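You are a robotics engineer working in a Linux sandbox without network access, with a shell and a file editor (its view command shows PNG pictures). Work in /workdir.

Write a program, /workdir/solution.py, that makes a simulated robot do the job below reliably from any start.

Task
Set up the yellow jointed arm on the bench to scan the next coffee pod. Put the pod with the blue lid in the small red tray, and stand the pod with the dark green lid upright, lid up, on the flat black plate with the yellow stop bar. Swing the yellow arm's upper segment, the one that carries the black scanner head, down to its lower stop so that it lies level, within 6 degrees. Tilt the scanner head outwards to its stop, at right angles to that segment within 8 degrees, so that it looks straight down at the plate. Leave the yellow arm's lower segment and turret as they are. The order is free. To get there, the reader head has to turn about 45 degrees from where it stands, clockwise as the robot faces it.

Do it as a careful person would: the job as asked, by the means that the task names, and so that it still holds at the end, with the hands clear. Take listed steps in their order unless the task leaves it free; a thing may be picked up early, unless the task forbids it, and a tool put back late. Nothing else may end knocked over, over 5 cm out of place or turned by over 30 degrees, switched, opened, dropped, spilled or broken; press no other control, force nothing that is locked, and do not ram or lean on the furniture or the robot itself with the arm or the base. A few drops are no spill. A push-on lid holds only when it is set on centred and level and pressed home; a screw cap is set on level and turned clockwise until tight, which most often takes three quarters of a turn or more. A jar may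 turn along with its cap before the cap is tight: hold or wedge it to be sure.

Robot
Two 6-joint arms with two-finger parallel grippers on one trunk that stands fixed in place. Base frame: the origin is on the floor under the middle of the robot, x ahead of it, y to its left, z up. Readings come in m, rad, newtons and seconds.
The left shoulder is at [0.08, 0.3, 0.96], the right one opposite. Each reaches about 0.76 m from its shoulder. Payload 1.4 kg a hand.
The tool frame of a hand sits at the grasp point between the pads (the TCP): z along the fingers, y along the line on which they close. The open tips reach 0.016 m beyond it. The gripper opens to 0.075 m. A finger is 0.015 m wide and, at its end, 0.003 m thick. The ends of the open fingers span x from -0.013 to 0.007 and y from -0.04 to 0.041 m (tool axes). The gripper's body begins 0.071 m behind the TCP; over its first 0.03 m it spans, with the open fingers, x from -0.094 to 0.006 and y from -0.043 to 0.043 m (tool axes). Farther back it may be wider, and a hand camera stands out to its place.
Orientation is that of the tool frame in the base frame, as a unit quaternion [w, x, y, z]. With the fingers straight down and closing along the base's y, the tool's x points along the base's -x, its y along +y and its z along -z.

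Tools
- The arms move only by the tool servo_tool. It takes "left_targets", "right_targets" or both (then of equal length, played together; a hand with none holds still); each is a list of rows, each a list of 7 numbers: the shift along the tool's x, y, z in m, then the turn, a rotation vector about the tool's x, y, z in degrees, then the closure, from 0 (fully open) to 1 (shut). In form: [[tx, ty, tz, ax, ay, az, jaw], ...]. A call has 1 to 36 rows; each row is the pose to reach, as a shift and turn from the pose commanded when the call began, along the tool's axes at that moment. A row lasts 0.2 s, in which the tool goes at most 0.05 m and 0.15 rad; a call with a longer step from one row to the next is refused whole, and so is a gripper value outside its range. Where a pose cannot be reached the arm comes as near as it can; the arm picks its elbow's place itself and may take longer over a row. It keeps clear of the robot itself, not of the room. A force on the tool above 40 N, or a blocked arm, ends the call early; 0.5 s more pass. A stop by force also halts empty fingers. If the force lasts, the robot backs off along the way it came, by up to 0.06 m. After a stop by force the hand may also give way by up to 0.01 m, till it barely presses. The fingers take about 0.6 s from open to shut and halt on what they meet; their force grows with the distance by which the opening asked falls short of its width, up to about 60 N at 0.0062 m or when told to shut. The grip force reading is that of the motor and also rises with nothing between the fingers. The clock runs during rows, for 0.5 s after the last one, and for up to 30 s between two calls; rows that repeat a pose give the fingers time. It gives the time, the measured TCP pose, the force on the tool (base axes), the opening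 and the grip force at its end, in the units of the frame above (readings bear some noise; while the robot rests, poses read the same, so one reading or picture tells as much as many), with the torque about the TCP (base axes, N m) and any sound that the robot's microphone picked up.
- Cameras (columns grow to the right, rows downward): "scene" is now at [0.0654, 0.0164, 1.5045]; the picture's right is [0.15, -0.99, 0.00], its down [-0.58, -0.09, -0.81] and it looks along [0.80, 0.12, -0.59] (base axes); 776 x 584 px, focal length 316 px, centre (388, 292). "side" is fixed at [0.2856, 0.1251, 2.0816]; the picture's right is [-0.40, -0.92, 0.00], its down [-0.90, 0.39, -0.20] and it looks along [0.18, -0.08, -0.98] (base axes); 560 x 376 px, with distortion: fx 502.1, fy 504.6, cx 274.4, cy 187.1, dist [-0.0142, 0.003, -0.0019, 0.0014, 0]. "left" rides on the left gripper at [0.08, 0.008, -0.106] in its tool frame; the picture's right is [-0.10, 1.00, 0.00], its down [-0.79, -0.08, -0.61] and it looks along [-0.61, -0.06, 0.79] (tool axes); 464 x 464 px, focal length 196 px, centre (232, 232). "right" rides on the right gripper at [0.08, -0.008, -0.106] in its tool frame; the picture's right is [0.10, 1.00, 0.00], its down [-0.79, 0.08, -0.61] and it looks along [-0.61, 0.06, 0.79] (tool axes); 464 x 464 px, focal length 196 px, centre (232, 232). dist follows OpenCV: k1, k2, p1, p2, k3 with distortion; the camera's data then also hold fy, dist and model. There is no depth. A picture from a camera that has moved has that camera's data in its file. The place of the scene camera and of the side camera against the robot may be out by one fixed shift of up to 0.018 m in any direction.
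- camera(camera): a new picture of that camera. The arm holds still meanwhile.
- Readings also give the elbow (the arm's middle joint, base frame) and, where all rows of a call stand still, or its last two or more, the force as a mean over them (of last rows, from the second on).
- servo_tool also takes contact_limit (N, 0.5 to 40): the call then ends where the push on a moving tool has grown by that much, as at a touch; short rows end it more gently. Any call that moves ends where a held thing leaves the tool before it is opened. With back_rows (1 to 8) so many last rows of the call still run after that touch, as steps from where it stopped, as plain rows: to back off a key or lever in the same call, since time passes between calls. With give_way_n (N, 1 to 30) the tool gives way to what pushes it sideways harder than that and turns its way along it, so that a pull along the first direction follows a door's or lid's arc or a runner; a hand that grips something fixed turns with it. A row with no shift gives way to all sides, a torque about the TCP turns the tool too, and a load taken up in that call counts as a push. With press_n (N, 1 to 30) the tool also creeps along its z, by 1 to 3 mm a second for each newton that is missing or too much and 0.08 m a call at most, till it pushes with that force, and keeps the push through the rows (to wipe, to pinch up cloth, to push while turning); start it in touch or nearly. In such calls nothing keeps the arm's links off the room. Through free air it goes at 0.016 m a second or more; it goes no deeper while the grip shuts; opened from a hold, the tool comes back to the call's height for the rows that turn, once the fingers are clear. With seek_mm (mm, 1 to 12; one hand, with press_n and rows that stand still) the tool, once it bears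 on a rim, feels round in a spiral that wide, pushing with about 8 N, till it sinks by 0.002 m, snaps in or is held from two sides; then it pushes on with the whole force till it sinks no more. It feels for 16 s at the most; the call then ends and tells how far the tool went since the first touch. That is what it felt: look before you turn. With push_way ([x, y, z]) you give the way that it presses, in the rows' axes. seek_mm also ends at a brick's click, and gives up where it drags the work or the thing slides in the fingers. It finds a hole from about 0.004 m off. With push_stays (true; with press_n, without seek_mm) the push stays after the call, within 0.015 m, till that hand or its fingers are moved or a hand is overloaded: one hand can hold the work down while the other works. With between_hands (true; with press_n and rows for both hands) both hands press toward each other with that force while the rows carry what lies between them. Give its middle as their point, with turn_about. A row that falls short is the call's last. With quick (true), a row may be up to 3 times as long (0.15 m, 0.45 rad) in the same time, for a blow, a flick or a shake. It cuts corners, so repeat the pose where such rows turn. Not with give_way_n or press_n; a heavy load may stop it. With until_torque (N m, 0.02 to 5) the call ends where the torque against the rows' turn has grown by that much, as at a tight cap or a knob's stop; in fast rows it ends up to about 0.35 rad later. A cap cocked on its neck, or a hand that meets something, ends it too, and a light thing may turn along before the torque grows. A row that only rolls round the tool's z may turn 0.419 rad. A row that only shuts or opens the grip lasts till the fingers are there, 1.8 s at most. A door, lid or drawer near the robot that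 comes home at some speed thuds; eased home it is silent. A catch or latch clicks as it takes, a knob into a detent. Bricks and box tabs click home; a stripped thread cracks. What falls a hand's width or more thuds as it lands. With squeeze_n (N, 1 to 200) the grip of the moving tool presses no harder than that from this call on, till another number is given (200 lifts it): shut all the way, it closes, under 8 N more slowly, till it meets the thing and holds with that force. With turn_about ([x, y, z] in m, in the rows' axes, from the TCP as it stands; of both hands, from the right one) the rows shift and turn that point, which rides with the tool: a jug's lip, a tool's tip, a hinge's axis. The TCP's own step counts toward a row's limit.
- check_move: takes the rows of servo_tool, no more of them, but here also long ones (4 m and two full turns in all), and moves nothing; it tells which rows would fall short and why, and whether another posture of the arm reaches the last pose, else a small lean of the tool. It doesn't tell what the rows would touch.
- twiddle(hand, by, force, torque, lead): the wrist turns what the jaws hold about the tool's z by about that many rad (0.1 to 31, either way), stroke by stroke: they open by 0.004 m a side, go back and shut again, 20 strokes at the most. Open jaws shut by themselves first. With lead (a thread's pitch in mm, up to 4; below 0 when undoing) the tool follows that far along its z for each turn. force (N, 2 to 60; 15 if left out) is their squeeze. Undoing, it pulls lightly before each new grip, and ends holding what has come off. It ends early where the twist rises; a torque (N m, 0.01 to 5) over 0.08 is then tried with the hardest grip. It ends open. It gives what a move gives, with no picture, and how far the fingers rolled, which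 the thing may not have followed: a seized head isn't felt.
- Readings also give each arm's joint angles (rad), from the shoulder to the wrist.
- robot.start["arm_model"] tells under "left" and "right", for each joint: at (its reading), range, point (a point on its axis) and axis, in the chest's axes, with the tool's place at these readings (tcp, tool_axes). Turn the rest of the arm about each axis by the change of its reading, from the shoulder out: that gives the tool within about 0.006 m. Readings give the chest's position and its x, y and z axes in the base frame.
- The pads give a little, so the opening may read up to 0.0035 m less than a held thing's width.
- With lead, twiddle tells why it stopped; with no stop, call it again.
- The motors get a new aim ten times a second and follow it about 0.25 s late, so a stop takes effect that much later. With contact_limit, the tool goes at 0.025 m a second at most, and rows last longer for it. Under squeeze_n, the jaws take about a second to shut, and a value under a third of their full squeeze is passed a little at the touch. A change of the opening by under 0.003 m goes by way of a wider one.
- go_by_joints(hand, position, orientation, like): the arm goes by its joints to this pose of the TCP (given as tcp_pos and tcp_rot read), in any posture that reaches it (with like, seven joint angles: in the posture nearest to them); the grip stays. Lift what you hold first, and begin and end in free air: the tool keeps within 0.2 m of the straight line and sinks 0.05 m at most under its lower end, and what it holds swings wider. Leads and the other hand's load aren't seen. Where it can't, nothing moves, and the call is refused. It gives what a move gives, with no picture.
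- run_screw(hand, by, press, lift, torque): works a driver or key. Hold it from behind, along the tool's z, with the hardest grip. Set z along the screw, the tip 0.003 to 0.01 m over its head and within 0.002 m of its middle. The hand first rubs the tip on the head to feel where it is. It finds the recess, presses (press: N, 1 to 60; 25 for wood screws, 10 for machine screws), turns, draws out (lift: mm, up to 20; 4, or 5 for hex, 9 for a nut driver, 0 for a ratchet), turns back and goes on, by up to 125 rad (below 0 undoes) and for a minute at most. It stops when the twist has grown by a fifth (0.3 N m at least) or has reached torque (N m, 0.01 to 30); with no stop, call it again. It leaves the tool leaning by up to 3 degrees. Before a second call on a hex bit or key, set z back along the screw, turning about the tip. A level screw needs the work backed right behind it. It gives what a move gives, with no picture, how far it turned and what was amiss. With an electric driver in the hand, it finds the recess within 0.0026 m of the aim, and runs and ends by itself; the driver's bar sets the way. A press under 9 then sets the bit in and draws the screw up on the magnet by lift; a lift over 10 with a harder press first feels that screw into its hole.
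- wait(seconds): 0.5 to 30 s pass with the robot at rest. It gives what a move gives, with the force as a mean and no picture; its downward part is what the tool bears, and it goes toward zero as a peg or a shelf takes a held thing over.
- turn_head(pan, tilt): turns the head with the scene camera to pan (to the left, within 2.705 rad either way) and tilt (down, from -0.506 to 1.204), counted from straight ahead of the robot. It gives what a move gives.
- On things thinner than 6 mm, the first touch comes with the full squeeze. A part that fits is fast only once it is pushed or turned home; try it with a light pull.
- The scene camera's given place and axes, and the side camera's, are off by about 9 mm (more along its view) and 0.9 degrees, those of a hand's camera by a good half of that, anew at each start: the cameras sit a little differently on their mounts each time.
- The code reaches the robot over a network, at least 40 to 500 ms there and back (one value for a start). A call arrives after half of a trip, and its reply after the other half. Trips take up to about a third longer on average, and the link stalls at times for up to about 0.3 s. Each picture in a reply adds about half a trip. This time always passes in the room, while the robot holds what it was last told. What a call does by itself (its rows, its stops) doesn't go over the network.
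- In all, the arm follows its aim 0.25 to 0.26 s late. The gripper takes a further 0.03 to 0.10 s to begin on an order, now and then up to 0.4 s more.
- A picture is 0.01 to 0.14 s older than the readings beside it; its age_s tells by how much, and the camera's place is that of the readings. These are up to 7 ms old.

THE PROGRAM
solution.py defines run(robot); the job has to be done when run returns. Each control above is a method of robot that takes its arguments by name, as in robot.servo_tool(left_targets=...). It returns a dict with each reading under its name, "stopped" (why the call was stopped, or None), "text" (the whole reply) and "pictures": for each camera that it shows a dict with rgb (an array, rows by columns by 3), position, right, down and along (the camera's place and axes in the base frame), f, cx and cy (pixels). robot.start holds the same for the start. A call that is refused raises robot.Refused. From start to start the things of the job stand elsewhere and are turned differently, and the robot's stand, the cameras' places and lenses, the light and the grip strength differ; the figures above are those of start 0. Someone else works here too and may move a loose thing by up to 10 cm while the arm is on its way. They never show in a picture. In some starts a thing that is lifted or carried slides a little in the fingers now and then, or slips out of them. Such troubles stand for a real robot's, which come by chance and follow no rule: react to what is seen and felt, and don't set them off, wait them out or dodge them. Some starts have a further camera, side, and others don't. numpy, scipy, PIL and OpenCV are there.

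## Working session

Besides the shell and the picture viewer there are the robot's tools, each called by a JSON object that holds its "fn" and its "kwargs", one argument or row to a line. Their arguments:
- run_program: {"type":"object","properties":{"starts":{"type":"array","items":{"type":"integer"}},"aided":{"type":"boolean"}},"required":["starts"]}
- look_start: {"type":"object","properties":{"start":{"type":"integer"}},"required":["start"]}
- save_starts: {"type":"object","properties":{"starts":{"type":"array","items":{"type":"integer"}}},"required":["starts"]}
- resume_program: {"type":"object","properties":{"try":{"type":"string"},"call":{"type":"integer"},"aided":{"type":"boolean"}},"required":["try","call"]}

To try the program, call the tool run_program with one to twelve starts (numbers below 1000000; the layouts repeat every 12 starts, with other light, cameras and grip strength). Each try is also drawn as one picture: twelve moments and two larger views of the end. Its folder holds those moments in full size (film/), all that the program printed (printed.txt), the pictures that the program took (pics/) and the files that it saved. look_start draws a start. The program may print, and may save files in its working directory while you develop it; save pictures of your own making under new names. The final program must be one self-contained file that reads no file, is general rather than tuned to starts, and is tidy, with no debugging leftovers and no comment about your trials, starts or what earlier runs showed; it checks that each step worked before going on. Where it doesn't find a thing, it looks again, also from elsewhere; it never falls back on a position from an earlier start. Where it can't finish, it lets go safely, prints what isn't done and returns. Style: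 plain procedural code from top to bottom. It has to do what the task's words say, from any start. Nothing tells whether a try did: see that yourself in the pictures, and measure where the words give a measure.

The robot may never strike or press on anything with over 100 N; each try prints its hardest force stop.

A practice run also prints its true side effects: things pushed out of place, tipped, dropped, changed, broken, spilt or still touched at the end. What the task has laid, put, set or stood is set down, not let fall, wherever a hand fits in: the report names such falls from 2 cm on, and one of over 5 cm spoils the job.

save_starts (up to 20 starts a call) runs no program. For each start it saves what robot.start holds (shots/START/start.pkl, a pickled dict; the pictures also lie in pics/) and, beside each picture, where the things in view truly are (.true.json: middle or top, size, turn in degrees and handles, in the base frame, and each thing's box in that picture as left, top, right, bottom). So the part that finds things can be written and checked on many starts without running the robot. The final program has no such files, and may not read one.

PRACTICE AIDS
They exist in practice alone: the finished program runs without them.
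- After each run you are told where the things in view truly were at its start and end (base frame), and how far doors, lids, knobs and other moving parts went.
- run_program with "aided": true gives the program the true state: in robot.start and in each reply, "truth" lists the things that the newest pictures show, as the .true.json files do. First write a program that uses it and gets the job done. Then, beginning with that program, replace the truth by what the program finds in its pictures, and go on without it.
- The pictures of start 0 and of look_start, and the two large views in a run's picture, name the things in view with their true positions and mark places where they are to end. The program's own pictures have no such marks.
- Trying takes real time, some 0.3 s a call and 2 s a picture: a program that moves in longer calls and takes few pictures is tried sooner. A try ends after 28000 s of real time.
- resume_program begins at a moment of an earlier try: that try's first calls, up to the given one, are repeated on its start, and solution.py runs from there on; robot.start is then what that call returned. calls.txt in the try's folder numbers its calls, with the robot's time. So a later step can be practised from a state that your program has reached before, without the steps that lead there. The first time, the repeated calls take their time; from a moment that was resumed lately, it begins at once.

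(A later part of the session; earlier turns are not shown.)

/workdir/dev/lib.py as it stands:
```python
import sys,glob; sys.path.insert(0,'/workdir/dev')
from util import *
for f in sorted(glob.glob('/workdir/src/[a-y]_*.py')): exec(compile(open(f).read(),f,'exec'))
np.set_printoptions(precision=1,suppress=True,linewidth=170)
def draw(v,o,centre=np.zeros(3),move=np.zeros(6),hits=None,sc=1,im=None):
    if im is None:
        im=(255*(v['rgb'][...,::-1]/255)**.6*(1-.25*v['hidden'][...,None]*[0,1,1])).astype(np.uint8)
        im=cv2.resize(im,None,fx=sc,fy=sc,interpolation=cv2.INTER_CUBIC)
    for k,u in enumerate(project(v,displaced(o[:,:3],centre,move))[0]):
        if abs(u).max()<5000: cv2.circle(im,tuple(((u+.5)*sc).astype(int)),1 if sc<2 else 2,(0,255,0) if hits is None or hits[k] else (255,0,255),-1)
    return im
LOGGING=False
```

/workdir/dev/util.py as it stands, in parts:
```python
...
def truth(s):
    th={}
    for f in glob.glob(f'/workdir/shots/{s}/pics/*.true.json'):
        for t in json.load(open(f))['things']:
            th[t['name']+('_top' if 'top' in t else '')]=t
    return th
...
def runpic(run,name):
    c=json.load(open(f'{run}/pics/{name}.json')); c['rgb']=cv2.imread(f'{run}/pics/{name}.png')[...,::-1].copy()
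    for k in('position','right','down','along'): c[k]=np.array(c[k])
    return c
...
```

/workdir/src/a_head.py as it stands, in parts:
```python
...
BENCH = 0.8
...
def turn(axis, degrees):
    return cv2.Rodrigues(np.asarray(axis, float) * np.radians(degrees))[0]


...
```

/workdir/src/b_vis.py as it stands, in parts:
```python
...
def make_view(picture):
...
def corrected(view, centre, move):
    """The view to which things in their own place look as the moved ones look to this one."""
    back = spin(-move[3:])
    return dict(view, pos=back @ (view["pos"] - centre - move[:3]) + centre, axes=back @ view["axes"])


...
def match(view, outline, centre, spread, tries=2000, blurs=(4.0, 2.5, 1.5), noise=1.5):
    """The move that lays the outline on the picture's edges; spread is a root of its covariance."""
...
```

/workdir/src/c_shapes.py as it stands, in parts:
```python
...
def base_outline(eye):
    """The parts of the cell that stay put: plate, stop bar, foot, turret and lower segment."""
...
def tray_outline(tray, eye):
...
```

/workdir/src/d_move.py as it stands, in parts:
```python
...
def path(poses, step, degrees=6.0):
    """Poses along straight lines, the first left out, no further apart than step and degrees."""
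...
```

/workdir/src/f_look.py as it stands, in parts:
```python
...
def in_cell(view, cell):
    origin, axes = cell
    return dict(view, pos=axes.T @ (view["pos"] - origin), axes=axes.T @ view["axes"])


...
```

View /workdir/runs/006_start0/film.png

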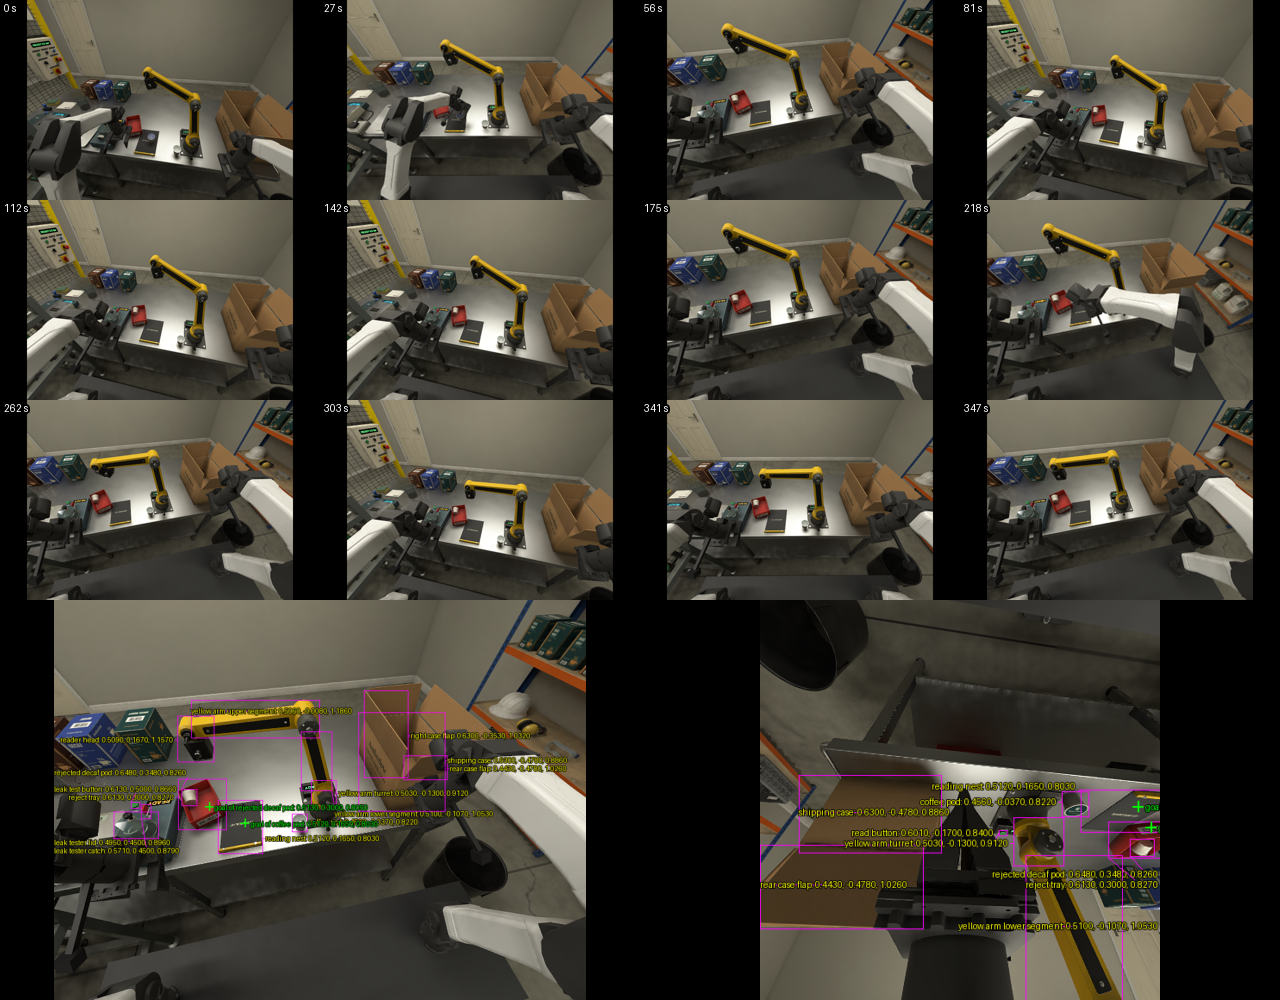

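```bash
cd /workdir && cat build.sh && cat > solution.py <<'E'
import numpy as np
from scipy.spatial.transform import Rotation as Rot
def run(robot):
    r=robot.start
    print([k for k in r])
    def pose(r):
        w,x,y,z=r['left_tcp_rot'];return np.array(r['left_tcp_pos']),Rot.from_quat([x,y,z,w]).as_matrix()
    def rows(d,n):
        R=pose(r)[1]
        return [[*map(float,R.T@np.array(d)*k/n),0,0,0,0] for k in list(range(1,n+1))+[n]]
    r=robot.servo_tool(left_targets=rows([0,0,.2],5)); print(r['text'][:700]); p0=pose(r)[0]
    c=robot.check_move(left_targets=rows([.3,0,0],8)); print({k:v for k,v in c.items() if k!='pictures'})
    r=robot.servo_tool(left_targets=rows([.3,0,0],8)); print(r['stopped'],r['text'][:900]); print(pose(r)[0]-p0)
    r=robot.servo_tool(left_targets=rows([-.3,0,0],8)); print(r['stopped'],r['text'][:300]); print(pose(r)[0]-p0)
    c=robot.check_move(left_targets=rows([.02,0,0],1)); print(c['text'])
E
```

```text
#!/bin/sh
cd /workdir; cat src/[a-y]_*.py > solution.py; python -m pyflakes solution.py 2>/dev/null; python -c "import ast;ast.parse(open('solution.py').read())"; wc -l solution.py
```

{"fn": "resume_program", "kwargs": {
  "try": "006_start0",
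  "call": 0
}}

```text
refused: call: 1 to 184 in that try
```

{"fn": "resume_program", "kwargs": {
  "try": "006_start0",
  "call": 1
}}

```text
start 0: the program ran to its end; ended at 8 s after 5 calls; force stops 0; side effects: none; picture: runs/007_start0/film.png
truly, at the start (base frame, m): rejected decaf pod middle [0.518, 0.14, 0.825], turned 120.0 degrees; reject tray top [0.613, 0.3, 0.805], turned -68.0 degrees; coffee pod middle [0.456, -0.037, 0.822], turned 96.0 degrees; reading nest top [0.512, 0.165, 0.803], turned 90.0 degrees; yellow arm upper segment middle [0.506, -0.02, 1.224], turned to 30.0 degrees (shut 0.0, open 60.0); reader head middle [0.509, 0.124, 1.282], turned to 45.0 degrees (shut 0.0, open 45.0); leak tester lid middle [0.495, 0.45, 0.896], turned to -0.0 degrees (shut 0.0, open 105.0); leak tester catch middle [0.571, 0.45, 0.879], turned to 0.0 degrees (shut 0.0, open 90.0); reject tray middle [0.613, 0.3, 0.827], turned -68.0 degrees; yellow arm turret middle [0.503, -0.13, 0.912], turned to -0.0 degrees (shut 0.0, open -70.0); rear case flap middle [0.443, -0.478, 1.026], turned to 104.0 degrees (shut 0.0, open 150.0); leak test button middle [0.613, 0.5, 0.866], slid to -0.0 (shut 0.0, open 0.004); yellow arm lower segment middle [0.51, -0.108, 1.053], turned to -0.0 degrees (shut 0.0, open -20.0); right case flap middle [0.63, -0.353, 1.032], turned to 98.0 degrees (shut 0.0, open 150.0); shipping case middle [0.63, -0.478, 0.886], turned 90.0 degrees; check scale middle [0.522, 0.655, 0.809], turned 90.0 degrees
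truly, at the end (base frame, m): rejected decaf pod middle [0.518, 0.14, 0.825], turned 120.0 degrees; reject tray top [0.613, 0.3, 0.805], turned -68.0 degrees; coffee pod middle [0.456, -0.037, 0.822], turned 96.0 degrees; reading nest top [0.512, 0.165, 0.803], turned 90.0 degrees; yellow arm upper segment middle [0.506, -0.02, 1.224], turned to 30.0 degrees (shut 0.0, open 60.0); reader head middle [0.509, 0.124, 1.282], turned to 45.0 degrees (shut 0.0, open 45.0); yellow arm turret middle [0.503, -0.13, 0.912], turned to -0.0 degrees (shut 0.0, open -70.0); rear case flap middle [0.443, -0.478, 1.026], turned to 104.0 degrees (shut 0.0, open 150.0); yellow arm lower segment middle [0.51, -0.108, 1.053], turned to -0.0 degrees (shut 0.0, open -20.0); leak tester lid middle [0.495, 0.45, 0.896], turned to -0.0 degrees (shut 0.0, open 105.0); right case flap middle [0.63, -0.353, 1.032], turned to 98.0 degrees (shut 0.0, open 150.0); shipping case middle [0.63, -0.478, 0.886], turned 90.0 degrees; leak tester catch middle [0.571, 0.45, 0.879], turned to 0.0 degrees (shut 0.0, open 90.0)
truly, parts that move: yellow arm upper segment turns from 0 (shut) to 60 (open) degrees: 30 at the start, 30 to 30 on the way, 30 at the end; reader head turns from 0 (shut) to 45 (open) degrees: 45 at the start, 45 to 45 on the way, 45 at the end; leak tester lid turns from 0 (shut) to 105 (open) degrees: -0 at the start, -0 to -0 on the way, -0 at the end; leak tester catch turns from 0 (shut) to 90 (open) degrees: 0 at the start, 0 to 0 on the way, 0 at the end; yellow arm turret turns from 0 (shut) to -70 (open) degrees: -0 at the start, -0 to -0 on the way, -0 at the end; rear case flap turns from 0 (shut) to 150 (open) degrees: 104 at the start, 104 to 104 on the way, 104 at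 the end; leak test button slides from 0 (shut) to 4 (open) mm: -0 at the start, -0 to -0 on the way, -0 at the end; yellow arm lower segment turns from 0 (shut) to -20 (open) degrees: -0 at the start, -0 to -0 on the way, -0 at the end
838]
left_tcp_rot: [0.13, -0.001, 0.992, 0.003]
left_ft_force: [-1.7, 0.0, -4.9]
left_ft_torque: [0.02, -0.06, 0.03]
left_grip_width: 0.075
left_grasp_force: 0.1
left_joint angles: [-0.155, -0.243, 0.0, 1.599, 1.529, 1.536, -0.148]
left_elbow: [0.0172, 0.293, 1.2161]
left hand out of reach, approached as far as the arm can: row 3 (row 3: joint 4 at its end (1 is at the shoulder); short by 0.023 m and 0.0 rad)
right_tcp_pos: [0.3072, -0.3006, 0.8844]
right_tcp_rot: [0.003, -0.005, 1.0, -0.005]
right_ft_force: [0.4, -0.3, -0.1]
right_ft_torque: [-0.03, 0.01, 0.01]
right_grip_width: 0.075
right_grasp_force: 0.1
right_joint angles: [0.005, 0.14, 0.0, 2.06
{'stopped': None, 'text': 'left hand would fall short: row 4, 5, 6, 7, 8, 9 (row 4: joint 4 at its end (1 is at the shoulder); short by 0.013 m and 0.0 rad; no clear posture reaches the last pose from here; it does with the tool turned by [0.349, -0.367, 0.105] rad about the base axes)', 'left hand would fall short': 'row 4, 5, 6, 7, 8, 9 (row 4: joint 4 at its end (1 is at the shoulder); short by 0.013 m and 0.0 rad; no clear posture reaches the last pose from here; it does with the tool turned by [0.349, -0.367, 0.105] rad about the base axes)'}
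None t: 5.8
left_tcp_pos: [0.3956, 0.331, 1.0863]
left_tcp_rot: [0.136, 0.0, 0.991, -0.003]
left_ft_force: [-6.1, 0.6, -6.4]
left_ft_torque: [-0.05, -0.03, 0.01]
left_grip_width: 0.075
left_grasp_force: 0.1
left_joint angles: [-0.096, 0.271, 0.0, 1.066, 1.534, 1.541, -0.093]
left_elbow: [0.1499, 0.3092, 1.2143]
left hand out of reach, approached as far as the arm can: row 4 (row 4: joint 4 at its end (1 is at the shoulder); short by 0.013 m and 0.0 rad)
right_tcp_pos: [0.3072, -0.3007, 0.8844]
right_tcp_rot: [0.003, -0.005, 1.0, -0.005]
right_ft_force: [-0.3, -0.5, 0.4]
right_ft_torque: [-0.02, 0.01, -0.01]
right_grip_width: 0.075
right_grasp_force: 0.1
right_joint angles: [0.005, 0.14, 0.0, 2.065, 0.932, 1.581, -0.003]
right_elbow: [0.117, -0.2998, 1.221]
left joints allow a turn about the tool's z of: [1.92, -2.269]
chest position: [-0.0001, -0.0001, 0.96]
chest axes: [[1.0, 0.0, 0.0], [0.0
[ 0.1359 -0.0008  0.0025]
None t: 7.7
left_tcp_pos: [0.2504, 0.3318, 1.0849]
left_tcp_rot: [0.14, -0.001, 0.99, 0.005]
left_ft_force: [2.6, -0.2, 3.3]
left_ft_torque: [0.05, -0.01, 0.05]
left_grip_width: 0.075
left_grasp_force: 0.0
left_joint angles: [-0.161, -0.291, 0.0, 1.628, 1.525, 1.536, -0.152]
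left_elbow: [0.0052, 0.2909, 
[-0.0093  0.      0.0011]
every row is in reach
```

```bash
cd /workdir && for s in 2 7; do echo == $s; sed -n '/== lower the/,$p' runs/006_start$s/notes.txt | grep -v "^lid\|^tray\|^scene" | awk '/^play/{f=$4 $5 $6; next} {print $0, (/^push/? f:"")}' | cut -c1-140 | head -75; done
```

```text
== 2
== lower the upper segment 
stroke ('right', (20, 80, 0.12)) 0.0183 
go right [-66.5, 103.9, 1287.2] tries 1 lack 0.0 ends [111.0, 43.0] 
hand right 56 76 [-2.8, -5.7, 4.1] [0.1, 0.4, -2.4] sd [2.5, 1.0, 1.5] 
settle [-2.8, -0.7, 1.2] 
push 16.0 97.1317 off [4.8, -3.5, -2.5] lead [2.7, 2.4, 0.6] 0.5733 0.751 [6.6,2.7,7.3]
push 18.0 97.1317 off [4.0, -2.8, -1.5] lead [-1.4, 11.4, -6.8] 2.4699 2.2297 [5.3,0.4,3.6]
push 19.0 97.1317 off [3.7, -2.2, -0.9] lead [-5.3, 20.5, -15.5] 5.0341 2.6394 [6.3,-1.2,6.6]
push 20.0 97.1317 off [3.0, -1.2, -0.6] lead [-8.5, 28.7, -24.4] 7.6028 2.5798 [1.4,-4.3,0.7]
push 21.0 97.1317 off [2.6, -0.6, -0.3] lead [-11.4, 36.3, -33.6] 9.8639 2.2667 [0.2,-7.3,-2.7]
push 26.8563 97.1317 off [2.9, 0.3, 0.3] lead [-14.4, 40.1, -39.5] 11.1479 1.3065 [5.7,-4.9,3.5]
push 43.4491 97.1317 off [3.4, 0.6, -0.0] lead [-17.6, 37.4, -36.2] 10.9631 0.4181 [4.9,-3.7,3.9]
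push 53.2096 97.1317 off [3.3, 1.0, -0.3] lead [-21.1, 37.6, -38.6] 11.0835 0.8096 [9.2,-2.2,6.8]
push 68.8263 97.1317 off [-1.5, 7.1, 2.1] lead [-19.5, 29.6, -37.8] 10.5635 1.3403 [9.4,-0.2,5.6]
push 70.7784 97.1317 off [-1.8, 6.5, 2.4] lead [-18.1, 25.6, -50.7] 11.7104 2.3489 [8.3,-0.1,7.7]
push 73.7065 97.1317 off [-1.6, 6.3, 1.1] lead [-17.0, 21.4, -61.3] 13.0343 2.2286 [6.0,-1.9,4.9]
push 84.4431 97.1317 off [-1.6, 5.8, 1.2] lead [-15.5, 15.9, -64.4] 13.4095 1.7855 [4.5,-2.3,1.9]
push 88.3473 97.1317 off [-1.2, 6.4, 0.6] lead [-14.7, 10.2, -71.7] 14.2511 1.3173 [6.2,0.0,8.5]
push 89.3233 97.1317 off [-1.3, 5.7, 0.6] lead [-13.7, 5.3, -79.1] 15.4609 1.5344 [6.8,0.6,8.0]
push 90.2993 97.1317 off [-1.4, 5.2, 0.5] lead [-12.5, 0.8, -85.4] 16.6302 1.3963 [3.9,1.9,6.8]
go right [-309.6, -114.5, 990.0] tries 0 lack 0.0 ends [40.0, 107.0] 
arm -0.6 0.79 44.2 0.58 
== tilt the scanner head 
stroke ('right', (20, 110)) 0.033 
go right [-72.8, 174.0, 1123.6] tries 0 lack 0.0 ends [109.0, 46.0] 
hand right 47 57 [-2.9, -1.6, 3.5] [0.6, 0.9, 1.6] sd [0.7, 1.8, 1.2] 
settle [0.2, 0.9, -0.2] 
settle [-0.3, -1.7, -0.1] 
push 11.6482 71.9139 off [-1.3, -0.4, 4.3] lead [3.4, 5.7, 0.0] 0.4398 0.4514 [-4.2,-2.6,-1.6]
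push 14.5019 71.9139 off [-1.5, 1.8, 1.8] lead [2.4, 9.5, -9.6] 1.2456 1.5077 [0.9,-1.7,3.4]
push 21.8004 71.9139 off [-1.3, 1.4, 1.2] lead [3.0, 10.9, -14.4] 2.3837 1.203 [0.4,-0.6,2.2]
push 42.9804 71.9139 off [0.6, -2.2, -2.0] lead [2.9, 6.6, -6.7] 1.1043 1.2849 [-0.7,-1.9,0.6]
push 59.3815 71.9139 off [0.0, -2.6, -6.0] lead [2.9, 5.6, 0.9] 0.628 1.7274 [-2.9,-4.1,0.8]
push 62.2746 71.9139 off [2.7, -0.9, -3.9] lead [-0.1, 13.7, 2.4] 1.7106 1.8068 [-5.7,-4.9,1.3]
push 63.2385 71.9139 off [2.5, -0.9, -2.8] lead [-2.9, 21.9, 2.7] 3.4617 1.8066 [-3.7,-5.6,-0.4]
push 64.2024 71.9139 off [2.7, 0.7, 2.3] lead [-5.8, 27.6, -1.7] 4.9747 1.7114 [-6.7,-9.4,0.0]
push 71.9139 71.9139 off [-10.0, 19.7, 0.2] lead [3.8, 7.0, -1.9] 1.0879 4.0287 [-1.8,-0.9,0.8]
go right [-309.6, -114.5, 990.0] tries 0 lack 0.0 ends [39.0, 100.0] 
arm 2.7 0.8 40.5 0.6 
== tilt the scanner head 
stroke ('right', (20, 110)) 0.033 
go right [-72.8, 179.0, 1128.7] tries 0 lack 0.0 ends [101.0, 46.0] 
hand right 45 57 [1.9, 0.3, -1.5] [-0.3, 0.0, -0.2] sd [0.7, 1.7, 1.1] 
settle [0.5, -0.0, -0.1] 
settle [-0.3, 0.0, -0.2] 
push 11.6482 67.1891 off [-0.3, 0.1, 0.5] lead [4.4, 4.2, -1.1] 0.2022 0.5817 [-5.9,-5.4,-1.1]
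push 17.2995 67.1891 off [-0.0, -0.4, -0.7] lead [2.7, 8.7, -5.1] 1.0374 1.1288 [-1.9,-3.1,1.6]
push 19.1545 67.1891 off [0.5, -0.2, -0.3] lead [0.5, 16.3, -11.9] 3.2433 2.223 [0.7,-0.9,0.5]
push 20.082 67.1891 off [0.7, -0.1, -0.6] lead [-2.0, 24.7, -19.2] 5.2912 2.0582 [-1.6,-4.3,1.6]
push 31.7674 67.1891 off [2.1, -0.8, -1.8] lead [-4.1, 26.2, -18.0] 5.6498 0.4903 [-0.8,-4.6,1.6]
push 42.606 67.1891 off [2.4, -1.9, -4.0] lead [-6.8, 29.6, -15.1] 5.6925 0.8956 [-2.9,-8.0,0.7]
push 53.4279 67.1891 off [2.9, -2.2, -5.6] lead [-9.8, 33.6, -10.3] 6.1789 0.7751 [-2.3,-7.7,1.0]
push 64.2408 67.1891 off [3.3, -2.2, -7.1] lead [-13.3, 35.6, -3.3] 6.4916 1.1799 [-1.5,-8.8,-1.4]
push 67.1891 67.1891 off [2.3, -0.8, -7.3] lead [-15.7, 36.3, 3.9] 7.0202 1.4609 [-4.4,-11.4,-1.8]
go right [-309.6, -114.5, 990.0] tries 0 lack 0.0 ends [48.0, 103.0] 
arm 2.6 0.81 6.3 0.81 
== tilt the scanner head 
stroke ('right', (20, 110)) 0.033 
go right [-72.8, 214.3, 1102.1] tries 0 lack 0.0 ends [106.0, 46.0] 
hand right 52 58 [-0.4, -0.4, 2.2] [0.4, -0.2, 0.1] sd [1.1, 2.2, 1.2] 
settle [0.5, 1.3, -1.5] 
settle [-0.6, 0.6, 2.8] 
push 10.6775 24.7988 off [-1.1, 0.1, -3.0] lead [4.0, 5.1, -1.9] 0.5201 0.6288 [-3.2,-4.9,-1.3]
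push 16.7577 24.7988 off [0.1, -0.2, -2.4] lead [1.2, 9.1, -0.7] 0.9271 1.1544 [-3.1,-5.3,-0.5]
push 17.6622 24.7988 off [-0.0, -0.1, -1.8] lead [-2.0, 14.4, -0.3] 2.2484 1.4916 [-0.9,-2.8,1.4]
push 18.5666 24.7988 off [0.3, -0.2, -1.5] lead [-4.8, 19.2, -0.1] 3.6034 1.3858 [0.3,-2.1,0.3]
push 19.3876 24.7988 off [0.3, -0.2, -1.3] lead [-7.2, 23.4, 0.3] 4.7112 1.1574 [0.7,-2.9,1.7]
push 20.2085 24.7988 off [0.6, -0.3, -1.1] lead [-9.7, 27.7, 0.5] 5.7073 1.0631 [0.3,-4.2,0.3]
push 20.2085 24.7988 off [0.4, 0.1, -0.9] lead [-12.1, 31.5, 0.5] 6.5895 1.0816 [2.4,-2.2,0.7]
push 20.9923 24.7988 off [0.5, 0.5, -0.4] lead [-14.1, 34.4, 0.1] 7.2755 0.8438 [3.4,-3.4,-1.5]
push 22.5386 24.7988 off [1.0, 0.3, -1.1] lead [-16.1, 36.0, 0.7] 7.5072 0.3237 [0.3,-5.0,-0.4]
push 23.3012 24.7988 off [0.9, 0.2, -0.9] lead [-17.6, 37.1, 1.3] 7.6651 0.2128 [2.4,-3.9,-0.6]
go right [-309.6, -114.5, 990.0] tries 0 lack 0.0 ends [47.0, 100.0] 
arm 2.6 0.81 3.6 0.82 
== 7
== lower the upper segment 
stroke ('right', (10, 90, 0.12)) 0.0162 
go right [-70.9, 115.6, 1288.7] tries 0 lack 0.0 ends [102.0, 44.0] 
hand right 61 76 [-0.3, -1.9, 4.0] [0.4, 0.2, -2.1] sd [2.2, 1.2, 1.1] 
settle [-0.3, -0.8, 0.9] 
push 18.0 98.6857 off [7.0, -4.7, -2.8] lead [-4.2, 1.5, 3.7] 0.4812 0.7813 [9.9,1.9,8.7]
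push 19.0 98.6857 off [0.8, -1.2, -0.2] lead [-5.5, 9.5, -5.8] 1.8428 2.2761 [6.5,1.0,5.8]
push 20.0 98.6857 off [0.0, 0.3, 0.2] lead [-5.9, 16.2, -15.7] 4.2668 2.4298 [1.6,-1.8,1.9]
push 21.9941 98.6857 off [-1.4, 1.1, 1.2] lead [-5.0, 21.5, -25.8] 6.1888 1.9607 [0.8,-3.4,0.7]
push 26.9645 98.6857 off [-3.4, 2.6, 2.3] lead [-2.1, 23.4, -34.6] 7.0492 0.946 [-3.9,-5.4,-2.0]
push 29.9467 98.6857 off [-2.6, 2.7, 2.1] lead [0.1, 26.0, -45.1] 7.9652 1.2159 [-5.1,-5.3,0.6]
push 37.9029 98.6857 off [-1.9, 3.5, 1.6] lead [1.8, 24.9, -51.1] 8.2228 0.8898 [-1.0,-3.8,5.4]
push 44.8678 98.6857 off [-1.2, 3.4, 1.8] lead [2.6, 24.2, -58.3] 9.1653 1.0258 [-2.6,-5.1,4.8]
push 56.8157 98.6857 off [0.5, 3.9, 1.5] lead [2.1, 20.6, -60.6] 9.3364 0.7342 [-3.3,-4.6,3.4]
push 69.7679 98.6857 off [2.8, 4.5, 1.2] lead [-0.7, 16.1, -61.8] 9.8729 0.9932 [-0.2,-2.2,7.7]
push 79.7366 98.6857 off [3.4, 4.6, 0.8] lead [-4.2, 12.2, -65.5] 10.8518 1.3729 [-0.1,-2.1,4.9]
push 90.7061 98.6857 off [3.8, 4.7, 0.6] lead [-8.1, 7.6, -68.1] 12.03 1.5098 [3.5,-0.3,7.2]
push 90.7061 98.6857 off [3.8, 4.6, -0.2] lead [-12.2, 3.8, -74.9] 13.9627 2.0365 [0.2,-0.7,4.4]
go right [-364.9, -56.4, 990.0] tries 0 lack 0.0 ends [36.0, 95.0] 
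arm 0.5 0.83 44.0 0.56 
== tilt the scanner head 
stroke ('right', (20, 110)) 0.033 
go right [-72.8, 175.0, 1126.4] tries 0 lack 0.0 ends [77.0, 46.0] 
hand right 51 61 [3.2, 1.4, -0.1] [-0.1, -0.3, 0.7] sd [0.7, 2.1, 1.2] 
settle [-0.3, 1.3, -1.4] 
settle [-0.2, 0.8, -0.1] 
push 10.6775 71.619 off [0.1, -0.3, 1.9] lead [7.4, 2.2, 12.1] 3.0777 0.4301 [-4.4,-2.5,-0.1]
push 13.5895 71.619 off [0.5, 0.3, 0.3] lead [4.1, 7.3, 3.9] 1.908 1.4409 [1.4,-0.6,1.9]
push 17.5847 71.619 off [-0.7, -0.5, 0.0] lead [2.8, 13.0, -3.0] 1.7639 1.8326 [4.2,0.2,1.0]
push 24.5418 71.619 off [-0.1, -0.5, 0.1] lead [2.2, 17.3, -7.3] 2.4235 1.1338 [-1.6,-2.9,3.5]
push 25.5061 71.619 off [-0.1, -0.0, 0.0] lead [1.0, 25.3, -15.5] 4.1457 2.0036 [-1.6,-5.5,2.0]
push 32.2564 71.619 off [0.9, -0.6, -0.6] lead [-0.4, 30.2, -18.7] 5.6767 1.5601 [-1.9,-5.0,4.6]
push 52.4351 71.619 off [0.8, -2.1, -5.4] lead [-0.6, 25.9, -9.1] 4.656 1.7385 [-3.7,-5.8,0.2]
push 62.0292 71.619 off [1.1, -2.5, -6.6] lead [-1.9, 31.1, -3.4] 4.8554 1.4136 [-4.6,-7.0,1.6]
push 71.619 71.619 off [2.2, -1.5, -8.9] lead [-4.1, 31.7, 5.8] 5.5958 1.4909 [-3.5,-7.6,0.2]
go right [-364.9, -56.4, 990.0] tries 0 lack 0.0 ends [54.0, 97.0] 
arm 1.2 0.83 6.6 0.82 
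== tilt the scanner head 
stroke ('left', (20, 110)) 0.033 
go left [-72.8, 212.2, 1097.6] tries 2 lack 0.0 ends [107.0, 46.0] 
hand left 56 61 [10.4, 5.8, 8.1] [0.0, -1.9, -1.6] sd [0.9, 2.9, 1.6] 
settle [-1.1, -0.4, 1.1] 
settle [-0.8, 0.2, 6.2] 
go left [-359.9, 603.6, 990.0] tries 0 lack 0.0 ends [52.0, 98.0] 
arm 1.2 0.83 6.7 0.82 
== tilt the scanner head 
stroke ('left', (20, 110)) 0.033 
go left [-72.8, 212.1, 1097.5] tries 2 lack 0.0 ends [109.0, 46.0] 
hand left 52 59 [0.1, 0.8, 0.5] [0.2, 0.0, -0.3] sd [0.8, 2.6, 1.3] 
settle [-0.3, 0.5, -0.2] 
settle [0.2, -0.2, 1.5] 
push 12.6189 25.251 off [-0.9, -0.4, 2.4] lead [4.3, 6.2, 11.8] 1.3775 0.3155 [-1.1,0.1,0.3]
push 17.7409 25.251 off [-1.5, -1.4, 0.0] lead [3.4, 12.0, 10.6] 2.0822 1.6322 [7.5,-6.9,-0.4]
push 19.5428 25.251 off [-2.7, -1.8, -1.7] lead [4.0, 18.1, 11.1] 3.3666 1.4111 [-4.5,4.6,-1.4]
push 20.4038 25.251 off [-2.3, -1.5, -0.9] lead [4.5, 23.9, 10.9] 4.5961 1.2646 [6.9,-6.8,-1.1]
push 21.2294 25.251 off [-2.0, -1.4, -0.9] lead [4.9, 29.0, 10.9] 5.4925 0.9593 [4.1,-7.0,-1.5]
push 22.8605 25.251 off [-1.1, -1.1, -0.8] lead [5.1, 32.3, 11.3] 6.273 0.8681 [6.5,-10.2,-0.6]
push 25.251 25.251 off [-0.9, -0.9, -1.3] lead [6.1, 33.2, 12.7] 6.4888 0.5602 [1.5,-3.8,-2.4]
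go left [-359.9, 603.6, 990.0] tries 0 lack 0.0 ends [26.0, 98.0] 
arm 1.5 0.83 3.2 0.84 
```

```bash
cd /workdir && python3 - <<'E'
import cv2,numpy as np
ims=[cv2.imread(f'runs/006_start{s}/fit0{k}.jpg') for s,k in ((0,4),(2,4),(7,4),(10,4),(0,3),(2,3))]
cv2.imwrite('v/a.png',np.vstack([np.hstack(ims[:3]),np.hstack(ims[3:])]))
E
grep -B2 "tray shift" runs/006_start*/notes.txt | cut -c1-150
```

```text
runs/006_start0/notes.txt-hand left 12 69 [-3.1, 8.0, -9.8] [3.1, -0.0, -0.1] sd [3.7, 1.7, 2.9]
runs/006_start0/notes.txt-tray 10 26
runs/006_start0/notes.txt:tray shift None
--
runs/006_start10/notes.txt-hand left 47 55 [3.7, 11.5, -0.1] [0.1, -1.1, 0.4] sd [1.1, 0.9, 0.6]
runs/006_start10/notes.txt-tray 40 41
runs/006_start10/notes.txt:tray shift [-0.1, -1.8, 0.0]
--
runs/006_start2/notes.txt-hand left 44 51 [-3.8, 9.3, 0.6] [1.3, 0.4, 0.0] sd [0.9, 0.9, 0.6]
runs/006_start2/notes.txt-tray 34 39
runs/006_start2/notes.txt:tray shift [-0.0, 1.1, 0.0]
--
runs/006_start7/notes.txt-hand left 94 125 [2.6, 3.3, -0.8] [-0.2, 0.6, -0.2] sd [1.1, 0.4, 0.6]
runs/006_start7/notes.txt-tray 34 34
runs/006_start7/notes.txt:tray shift [0.1, -0.1, 0.0]
```

View /workdir/v/a.png

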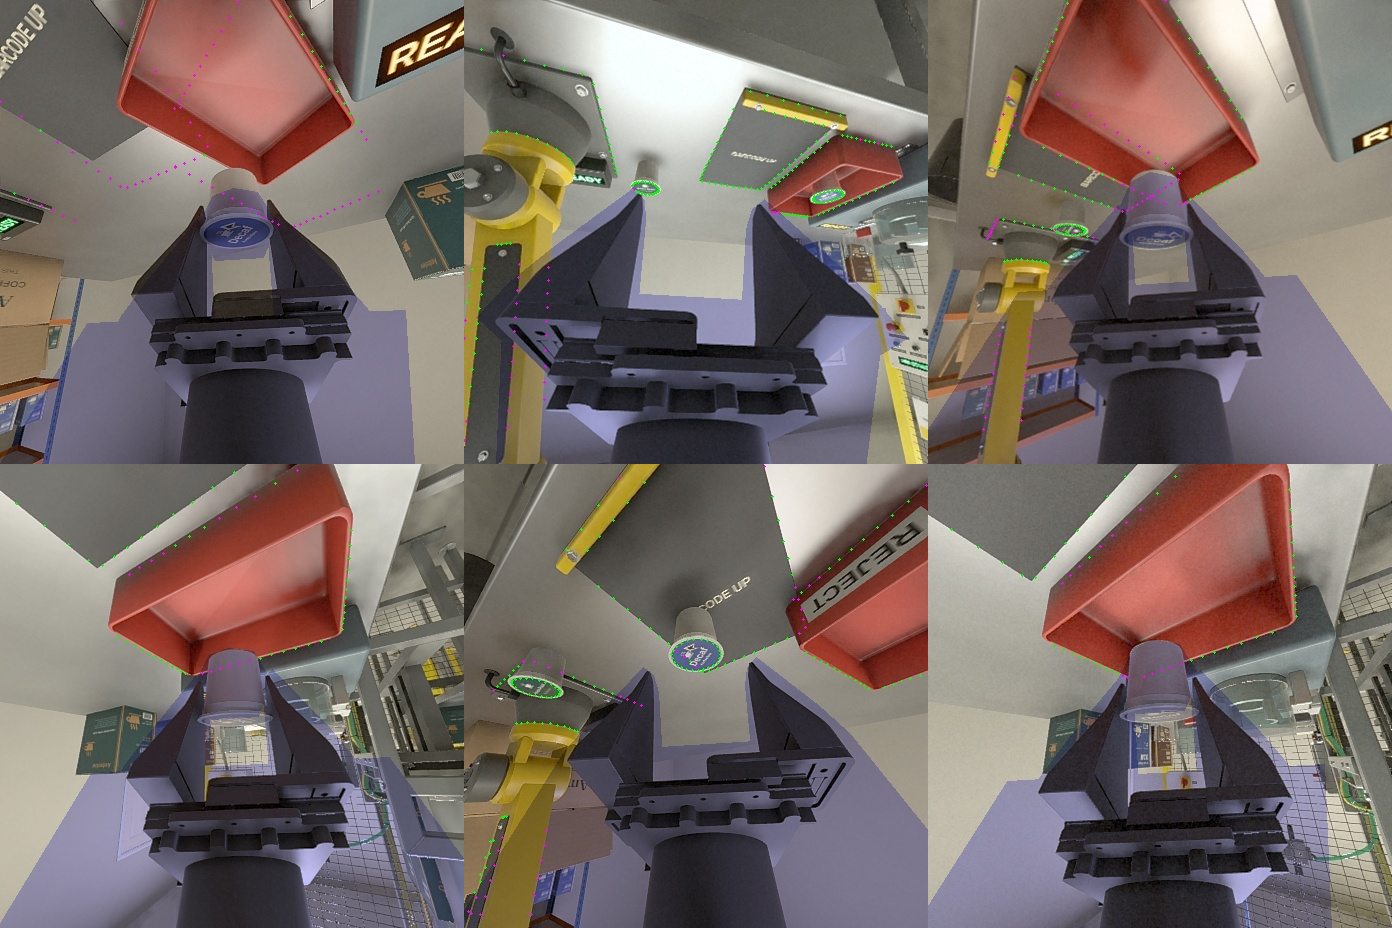

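```bash
cd /workdir && cat > dev/q1.py <<'E'
exec(open('/workdir/dev/lib.py').read())
t=truth(0);T=np.array(t['yellow arm turret']['pivot'])*[1,1,0]
tray=(np.array(t['reject tray']['centre'])-T)*[1,1,0]+BENCH*Z,turn(Z,(t['reject tray']['yaw'])%180-90)
ims=[]
for n in ('010_left','015_left','025_left'):
    c=runpic('runs/006_start0',n); v=in_cell(make_view(c),(T,np.eye(3)))
    o=np.concatenate([base_outline(v['pos']),tray_outline(tray,v['pos'])])
    print(n,c['position']*1000,c['along']*100,{k:c[k] for k in c if k not in('rgb','position','right','down','along')})
    ims.append(draw(v,o))
cv2.imwrite('v/a.png',np.hstack(ims))
E
python3 dev/q1.py; grep -n "fingers" runs/00[46]*/notes.txt
```

```text
010_left [ 243.6  226.6 1020.6] [ 87.2 -38.1 -30.8] {'f': 196.5, 'cx': 232.0, 'cy': 232.0, 'age_s': 0.053}
015_left [411.7 220.4 959.4] [ 68.9 -47.8 -54.4] {'f': 196.5, 'cx': 232.0, 'cy': 232.0, 'age_s': 0.031}
025_left [498.1 326.5 963. ] [ 72.4 -37.  -58.2] {'f': 196.5, 'cx': 232.0, 'cy': 232.0, 'age_s': 0.024}
runs/006_start0/notes.txt:14:fingers 64 [0.8, 3.1, 15.0]
runs/006_start0/notes.txt:219:fingers 65 [-11.1, 4.1, 11.5]
runs/006_start10/notes.txt:14:fingers 57 [-5.3, 1.3, 9.2]
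runs/006_start10/notes.txt:140:fingers 64 [-1.9, 0.3, 8.3]
runs/006_start2/notes.txt:14:fingers 63 [-2.9, -1.4, 2.6]
runs/006_start2/notes.txt:58:fingers 61 [14.6, 0.9, -0.8]
runs/006_start7/notes.txt:14:fingers 60 [-3.2, -3.4, 16.8]
runs/006_start7/notes.txt:59:fingers 62 [6.9, 4.6, -1.4]
```

View /workdir/v/a.png

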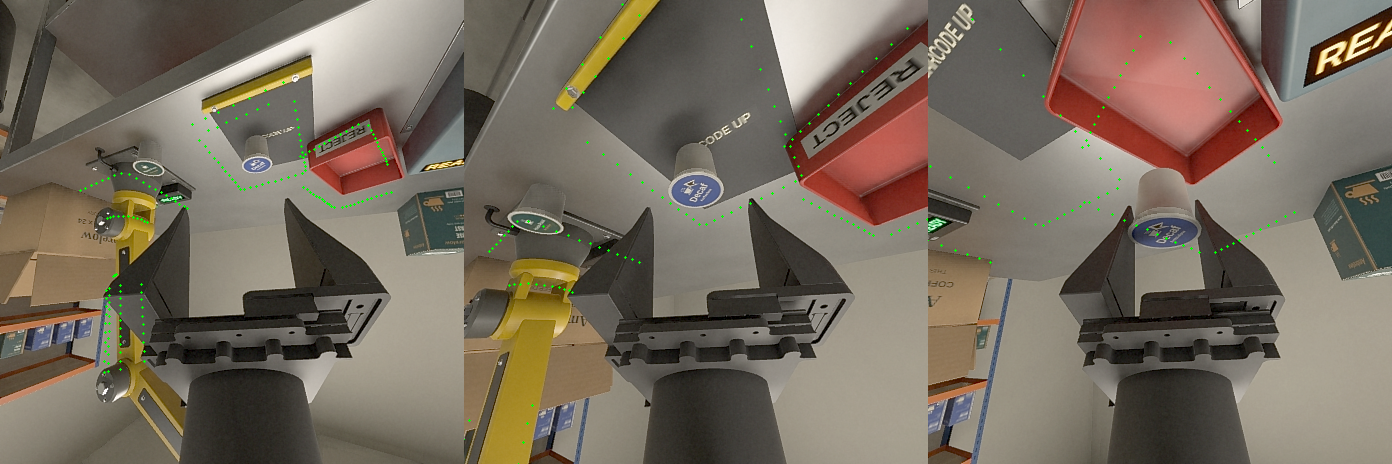

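```bash
cd /workdir && cat > dev/q1.py <<'E'
exec(open('/workdir/dev/lib.py').read())
t=truth(0);T=np.array(t['yellow arm turret']['pivot'])*[1,1,0]
tray=(np.array(t['reject tray']['centre'])-T)*[1,1,0]+BENCH*Z,turn(Z,(t['reject tray']['yaw'])%180-90)
ims=[]
for n in ('010_left','015_left','025_left'):
    c=runpic('runs/006_start0',n); v=in_cell(make_view(c),(T,np.eye(3)))
    o=np.concatenate([base_outline(v['pos']),tray_outline(tray,v['pos'])])
    f=match(v,o,v['pos'],np.diag([.02]*3+[.1]*3),30000,(8,4,2.5))
    w=corrected(v,v['pos'],f['move'])
    o=np.concatenate([base_outline(w['pos']),tray_outline(tray,w['pos'])])
    f=match(w,o,w['pos'],np.diag([.01]*3+[.04]*3),3000)
    w=corrected(w,w['pos'],f['move'])
    print(n,f['hits'].sum(),f['seen'].sum(),(w['pos']-v['pos'])*1000,np.degrees(cv2.Rodrigues(w['axes']@v['axes'].T)[0].ravel()))
    ims.append(draw(w,o))
cv2.imwrite('v/a.png',np.hstack(ims))
E
python3 dev/q1.py
```

```text
010_left 128 175 [-14.6  -7.7   6.1] [-4.8 -3.8  0.9]
015_left 105 127 [-13.7  -2.7   1.8] [-4.3 -4.1  1.8]
025_left 51 62 [ 2.6 -2.  34.7] [ -3.2 -12.6   1.5]
```

View /workdir/v/a.png

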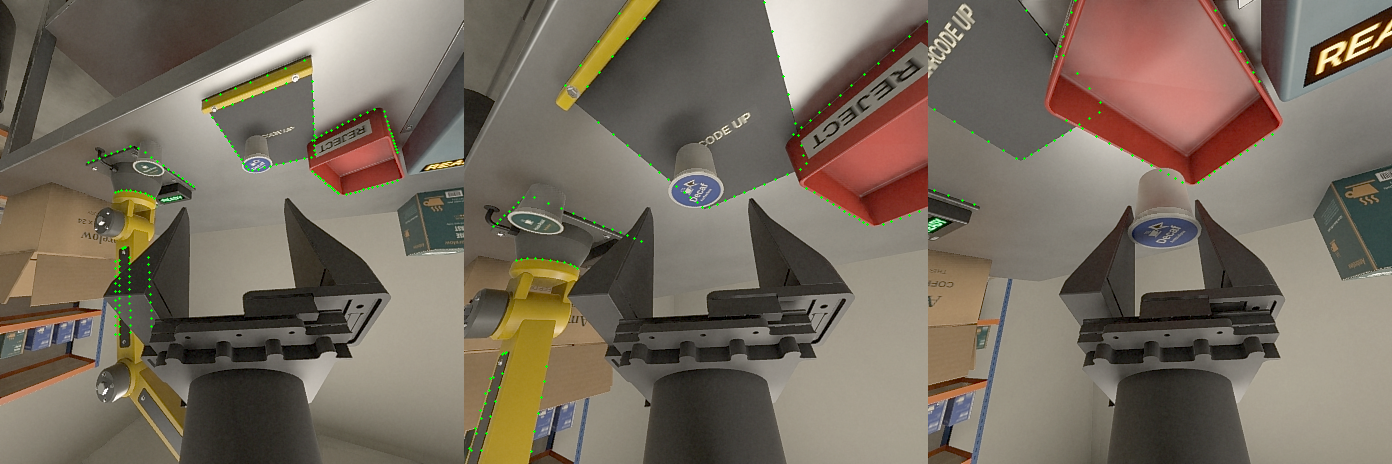

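```bash
cd /workdir && sed -n 17,20p runs/006_start0/calls.txt; cat > solution.py <<'E'
import numpy as np
def run(robot):
    print(robot.start['text'][:520])
    p=robot.camera(camera='left')['pictures']['left'];print(p['position'],p['along'])
    r=robot.wait(seconds=2);print(r['text'][:260])
    p=robot.camera(camera='left')['pictures']['left'];print(p['position'],p['along'])
E
```

```text
17 33.1 s servo_tool
18 34.4 s servo_tool
19 37.0 s servo_tool
20 37.4 s camera
```

{"fn": "resume_program", "kwargs": {
  "try": "006_start0",
  "call": 19
}}

```text
start 0: the program ran to its end; ended at 41 s after 3 calls; force stops 0; side effects: reject is still touched; picture: runs/008_start0/film.png
truly, at the start (base frame, m): rejected decaf pod middle [0.518, 0.14, 0.825], turned 120.0 degrees; reject tray top [0.613, 0.3, 0.805], turned -68.0 degrees; coffee pod middle [0.456, -0.037, 0.822], turned 96.0 degrees; reading nest top [0.512, 0.165, 0.803], turned 90.0 degrees; yellow arm upper segment middle [0.506, -0.02, 1.224], turned to 30.0 degrees (shut 0.0, open 60.0); reader head middle [0.509, 0.124, 1.282], turned to 45.0 degrees (shut 0.0, open 45.0); leak tester lid middle [0.495, 0.45, 0.896], turned to -0.0 degrees (shut 0.0, open 105.0); leak tester catch middle [0.571, 0.45, 0.879], turned to 0.0 degrees (shut 0.0, open 90.0); reject tray middle [0.613, 0.3, 0.827], turned -68.0 degrees; yellow arm turret middle [0.503, -0.13, 0.912], turned to -0.0 degrees (shut 0.0, open -70.0); rear case flap middle [0.443, -0.478, 1.026], turned to 104.0 degrees (shut 0.0, open 150.0); leak test button middle [0.613, 0.5, 0.866], slid to -0.0 (shut 0.0, open 0.004); yellow arm lower segment middle [0.51, -0.108, 1.053], turned to -0.0 degrees (shut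 0.0, open -20.0); right case flap middle [0.63, -0.353, 1.032], turned to 98.0 degrees (shut 0.0, open 150.0); shipping case middle [0.63, -0.478, 0.886], turned 90.0 degrees; check scale middle [0.522, 0.655, 0.809], turned 90.0 degrees
truly, at the end (base frame, m): rejected decaf pod middle [0.578, 0.278, 0.881], turned 131.0 degrees; reject tray top [0.613, 0.3, 0.805], turned -68.0 degrees; coffee pod middle [0.456, -0.037, 0.822], turned 96.0 degrees; reading nest top [0.512, 0.165, 0.803], turned 90.0 degrees; yellow arm upper segment middle [0.506, -0.02, 1.224], turned to 30.0 degrees (shut 0.0, open 60.0); reader head middle [0.509, 0.124, 1.282], turned to 45.0 degrees (shut 0.0, open 45.0); reject tray middle [0.613, 0.3, 0.827], turned -68.0 degrees; leak tester catch middle [0.571, 0.45, 0.879], turned to 0.0 degrees (shut 0.0, open 90.0); leak tester lid middle [0.495, 0.45, 0.896], turned to -0.0 degrees (shut 0.0, open 105.0); leak test button middle [0.613, 0.5, 0.866], slid to -0.0 (shut 0.0, open 0.004); rear case flap middle [0.443, -0.478, 1.026], turned to 104.0 degrees (shut 0.0, open 150.0); yellow arm turret middle [0.503, -0.13, 0.912], turned to -0.0 degrees (shut 0.0, open -70.0); yellow arm lower segment middle [0.51, -0.108, 1.053], turned to -0.0 degrees (shut 0.0, open -20.0); right case flap middle [0.63, -0.353, 1.032], turned to 98.0 degrees (shut 0.0, open 150.0); check scale middle [0.522, 0.655, 0.809], turned 90.0 degrees; read button middle [0.601, -0.17, 0.84], slid to -0.0 (shut 0.0, open 0.004)
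truly, parts that move: yellow arm upper segment turns from 0 (shut) to 60 (open) degrees: 30 at the start, 30 to 30 on the way, 30 at the end; reader head turns from 0 (shut) to 45 (open) degrees: 45 at the start, 45 to 45 on the way, 45 at the end; leak tester lid turns from 0 (shut) to 105 (open) degrees: -0 at the start, -0 to -0 on the way, -0 at the end; leak tester catch turns from 0 (shut) to 90 (open) degrees: 0 at the start, 0 to 0 on the way, 0 at the end; yellow arm turret turns from 0 (shut) to -70 (open) degrees: -0 at the start, -0 to -0 on the way, -0 at the end; rear case flap turns from 0 (shut) to 150 (open) degrees: 104 at the start, 104 to 104 on the way, 104 at the end; leak test button slides from 0 (shut) to 4 (open) mm: -0 at the start, -0 to -0 on the way, -0 at the end; yellow arm lower segment turns from 0 (shut) to -20 (open) degrees: -0 at the start, -0 to -0 on the way, -0 at the end
t: 37.0
left_tcp_pos: [0.596, 0.2772, 0.8988]
left_tcp_rot: [0.158, 0.203, 0.966, -0.021]
left_ft_force: [0.3, -0.4, 0.5]
left_ft_torque: [0.07, 0.08, 0.05]
left_grip_width: 0.0483
left_grasp_force: 15.4
left_joint angles: [0.044, 1.169, 0.0, 0.326, 1.339, 1.48, -0.356]
left_elbow: [0.3229, 0.2891, 1.0632]
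left hand out of reach, approached as far as the arm can: row 9 (row 9: the arm can't take that pose from this posture; short by 0.01 m and 0.017 rad)
right_tcp_pos: [0.2595, -0.3298, 0.9886]
right_tcp_rot: [0.12
[0.498  0.3263 0.9629] [ 0.7237 -0.3699 -0.5826]
t: 40.4
left_tcp_pos: [0.5989, 0.2771, 0.8928]
left_tcp_rot: [0.159, 0.202, 0.966, -0.02]
left_ft_force: [5.5, -0.1, -1.3]
left_mean force: [5.53, -0.52, -1.27]
left_ft_torque: [0.06, 0.11, 0.05]
left_grip_width: 0.0483
left_grasp_force: 15.2
left_joint angles
[0.5007 0.3263 0.9688] [ 0.742  -0.3706 -0.5587]
```

```bash
cd /workdir && ls runs/008_start0/pics | head -20; cat > dev/q1.py <<'E'
exec(open('/workdir/dev/lib.py').read())
import os
t=truth(0);T=np.array(t['yellow arm turret']['pivot'])*[1,1,0]
tray=(np.array(t['reject tray']['centre'])-T)*[1,1,0]+BENCH*Z,turn(Z,(t['reject tray']['yaw'])%180-90)
ims=[]
for n in sorted(os.path.basename(f)[:-4] for f in glob.glob('runs/008_start0/pics/*_left.png'))[-2:]:
    c=runpic('runs/008_start0',n); v=in_cell(make_view(c),(T,np.eye(3)))
    o=np.concatenate([base_outline(v['pos']),tray_outline(tray,v['pos'])])
    f=match(v,o,v['pos'],np.diag([.02]*3+[.1]*3),30000,(8,4,2.5))
    w=corrected(v,v['pos'],f['move'])
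    o=np.concatenate([base_outline(w['pos']),tray_outline(tray,w['pos'])])
    f=match(w,o,w['pos'],np.diag([.01]*3+[.04]*3),3000)
    w=corrected(w,w['pos'],f['move'])
    print(n,c['age_s'],f['hits'].sum(),f['seen'].sum(),(w['pos']-v['pos'])*1000,np.degrees(cv2.Rodrigues(w['axes']@v['axes'].T)[0].ravel()))
E
python3 dev/q1.py
```

```text
027_left.json
027_left.png
029_left.json
029_left.png
027_left 0.024 50 62 [ 2.7 -1.8 34.8] [ -3.2 -12.7   1.5]
029_left 0.032 56 80 [-18.6  -3.8  15.7] [-1.4 -4.6  2.5]
```

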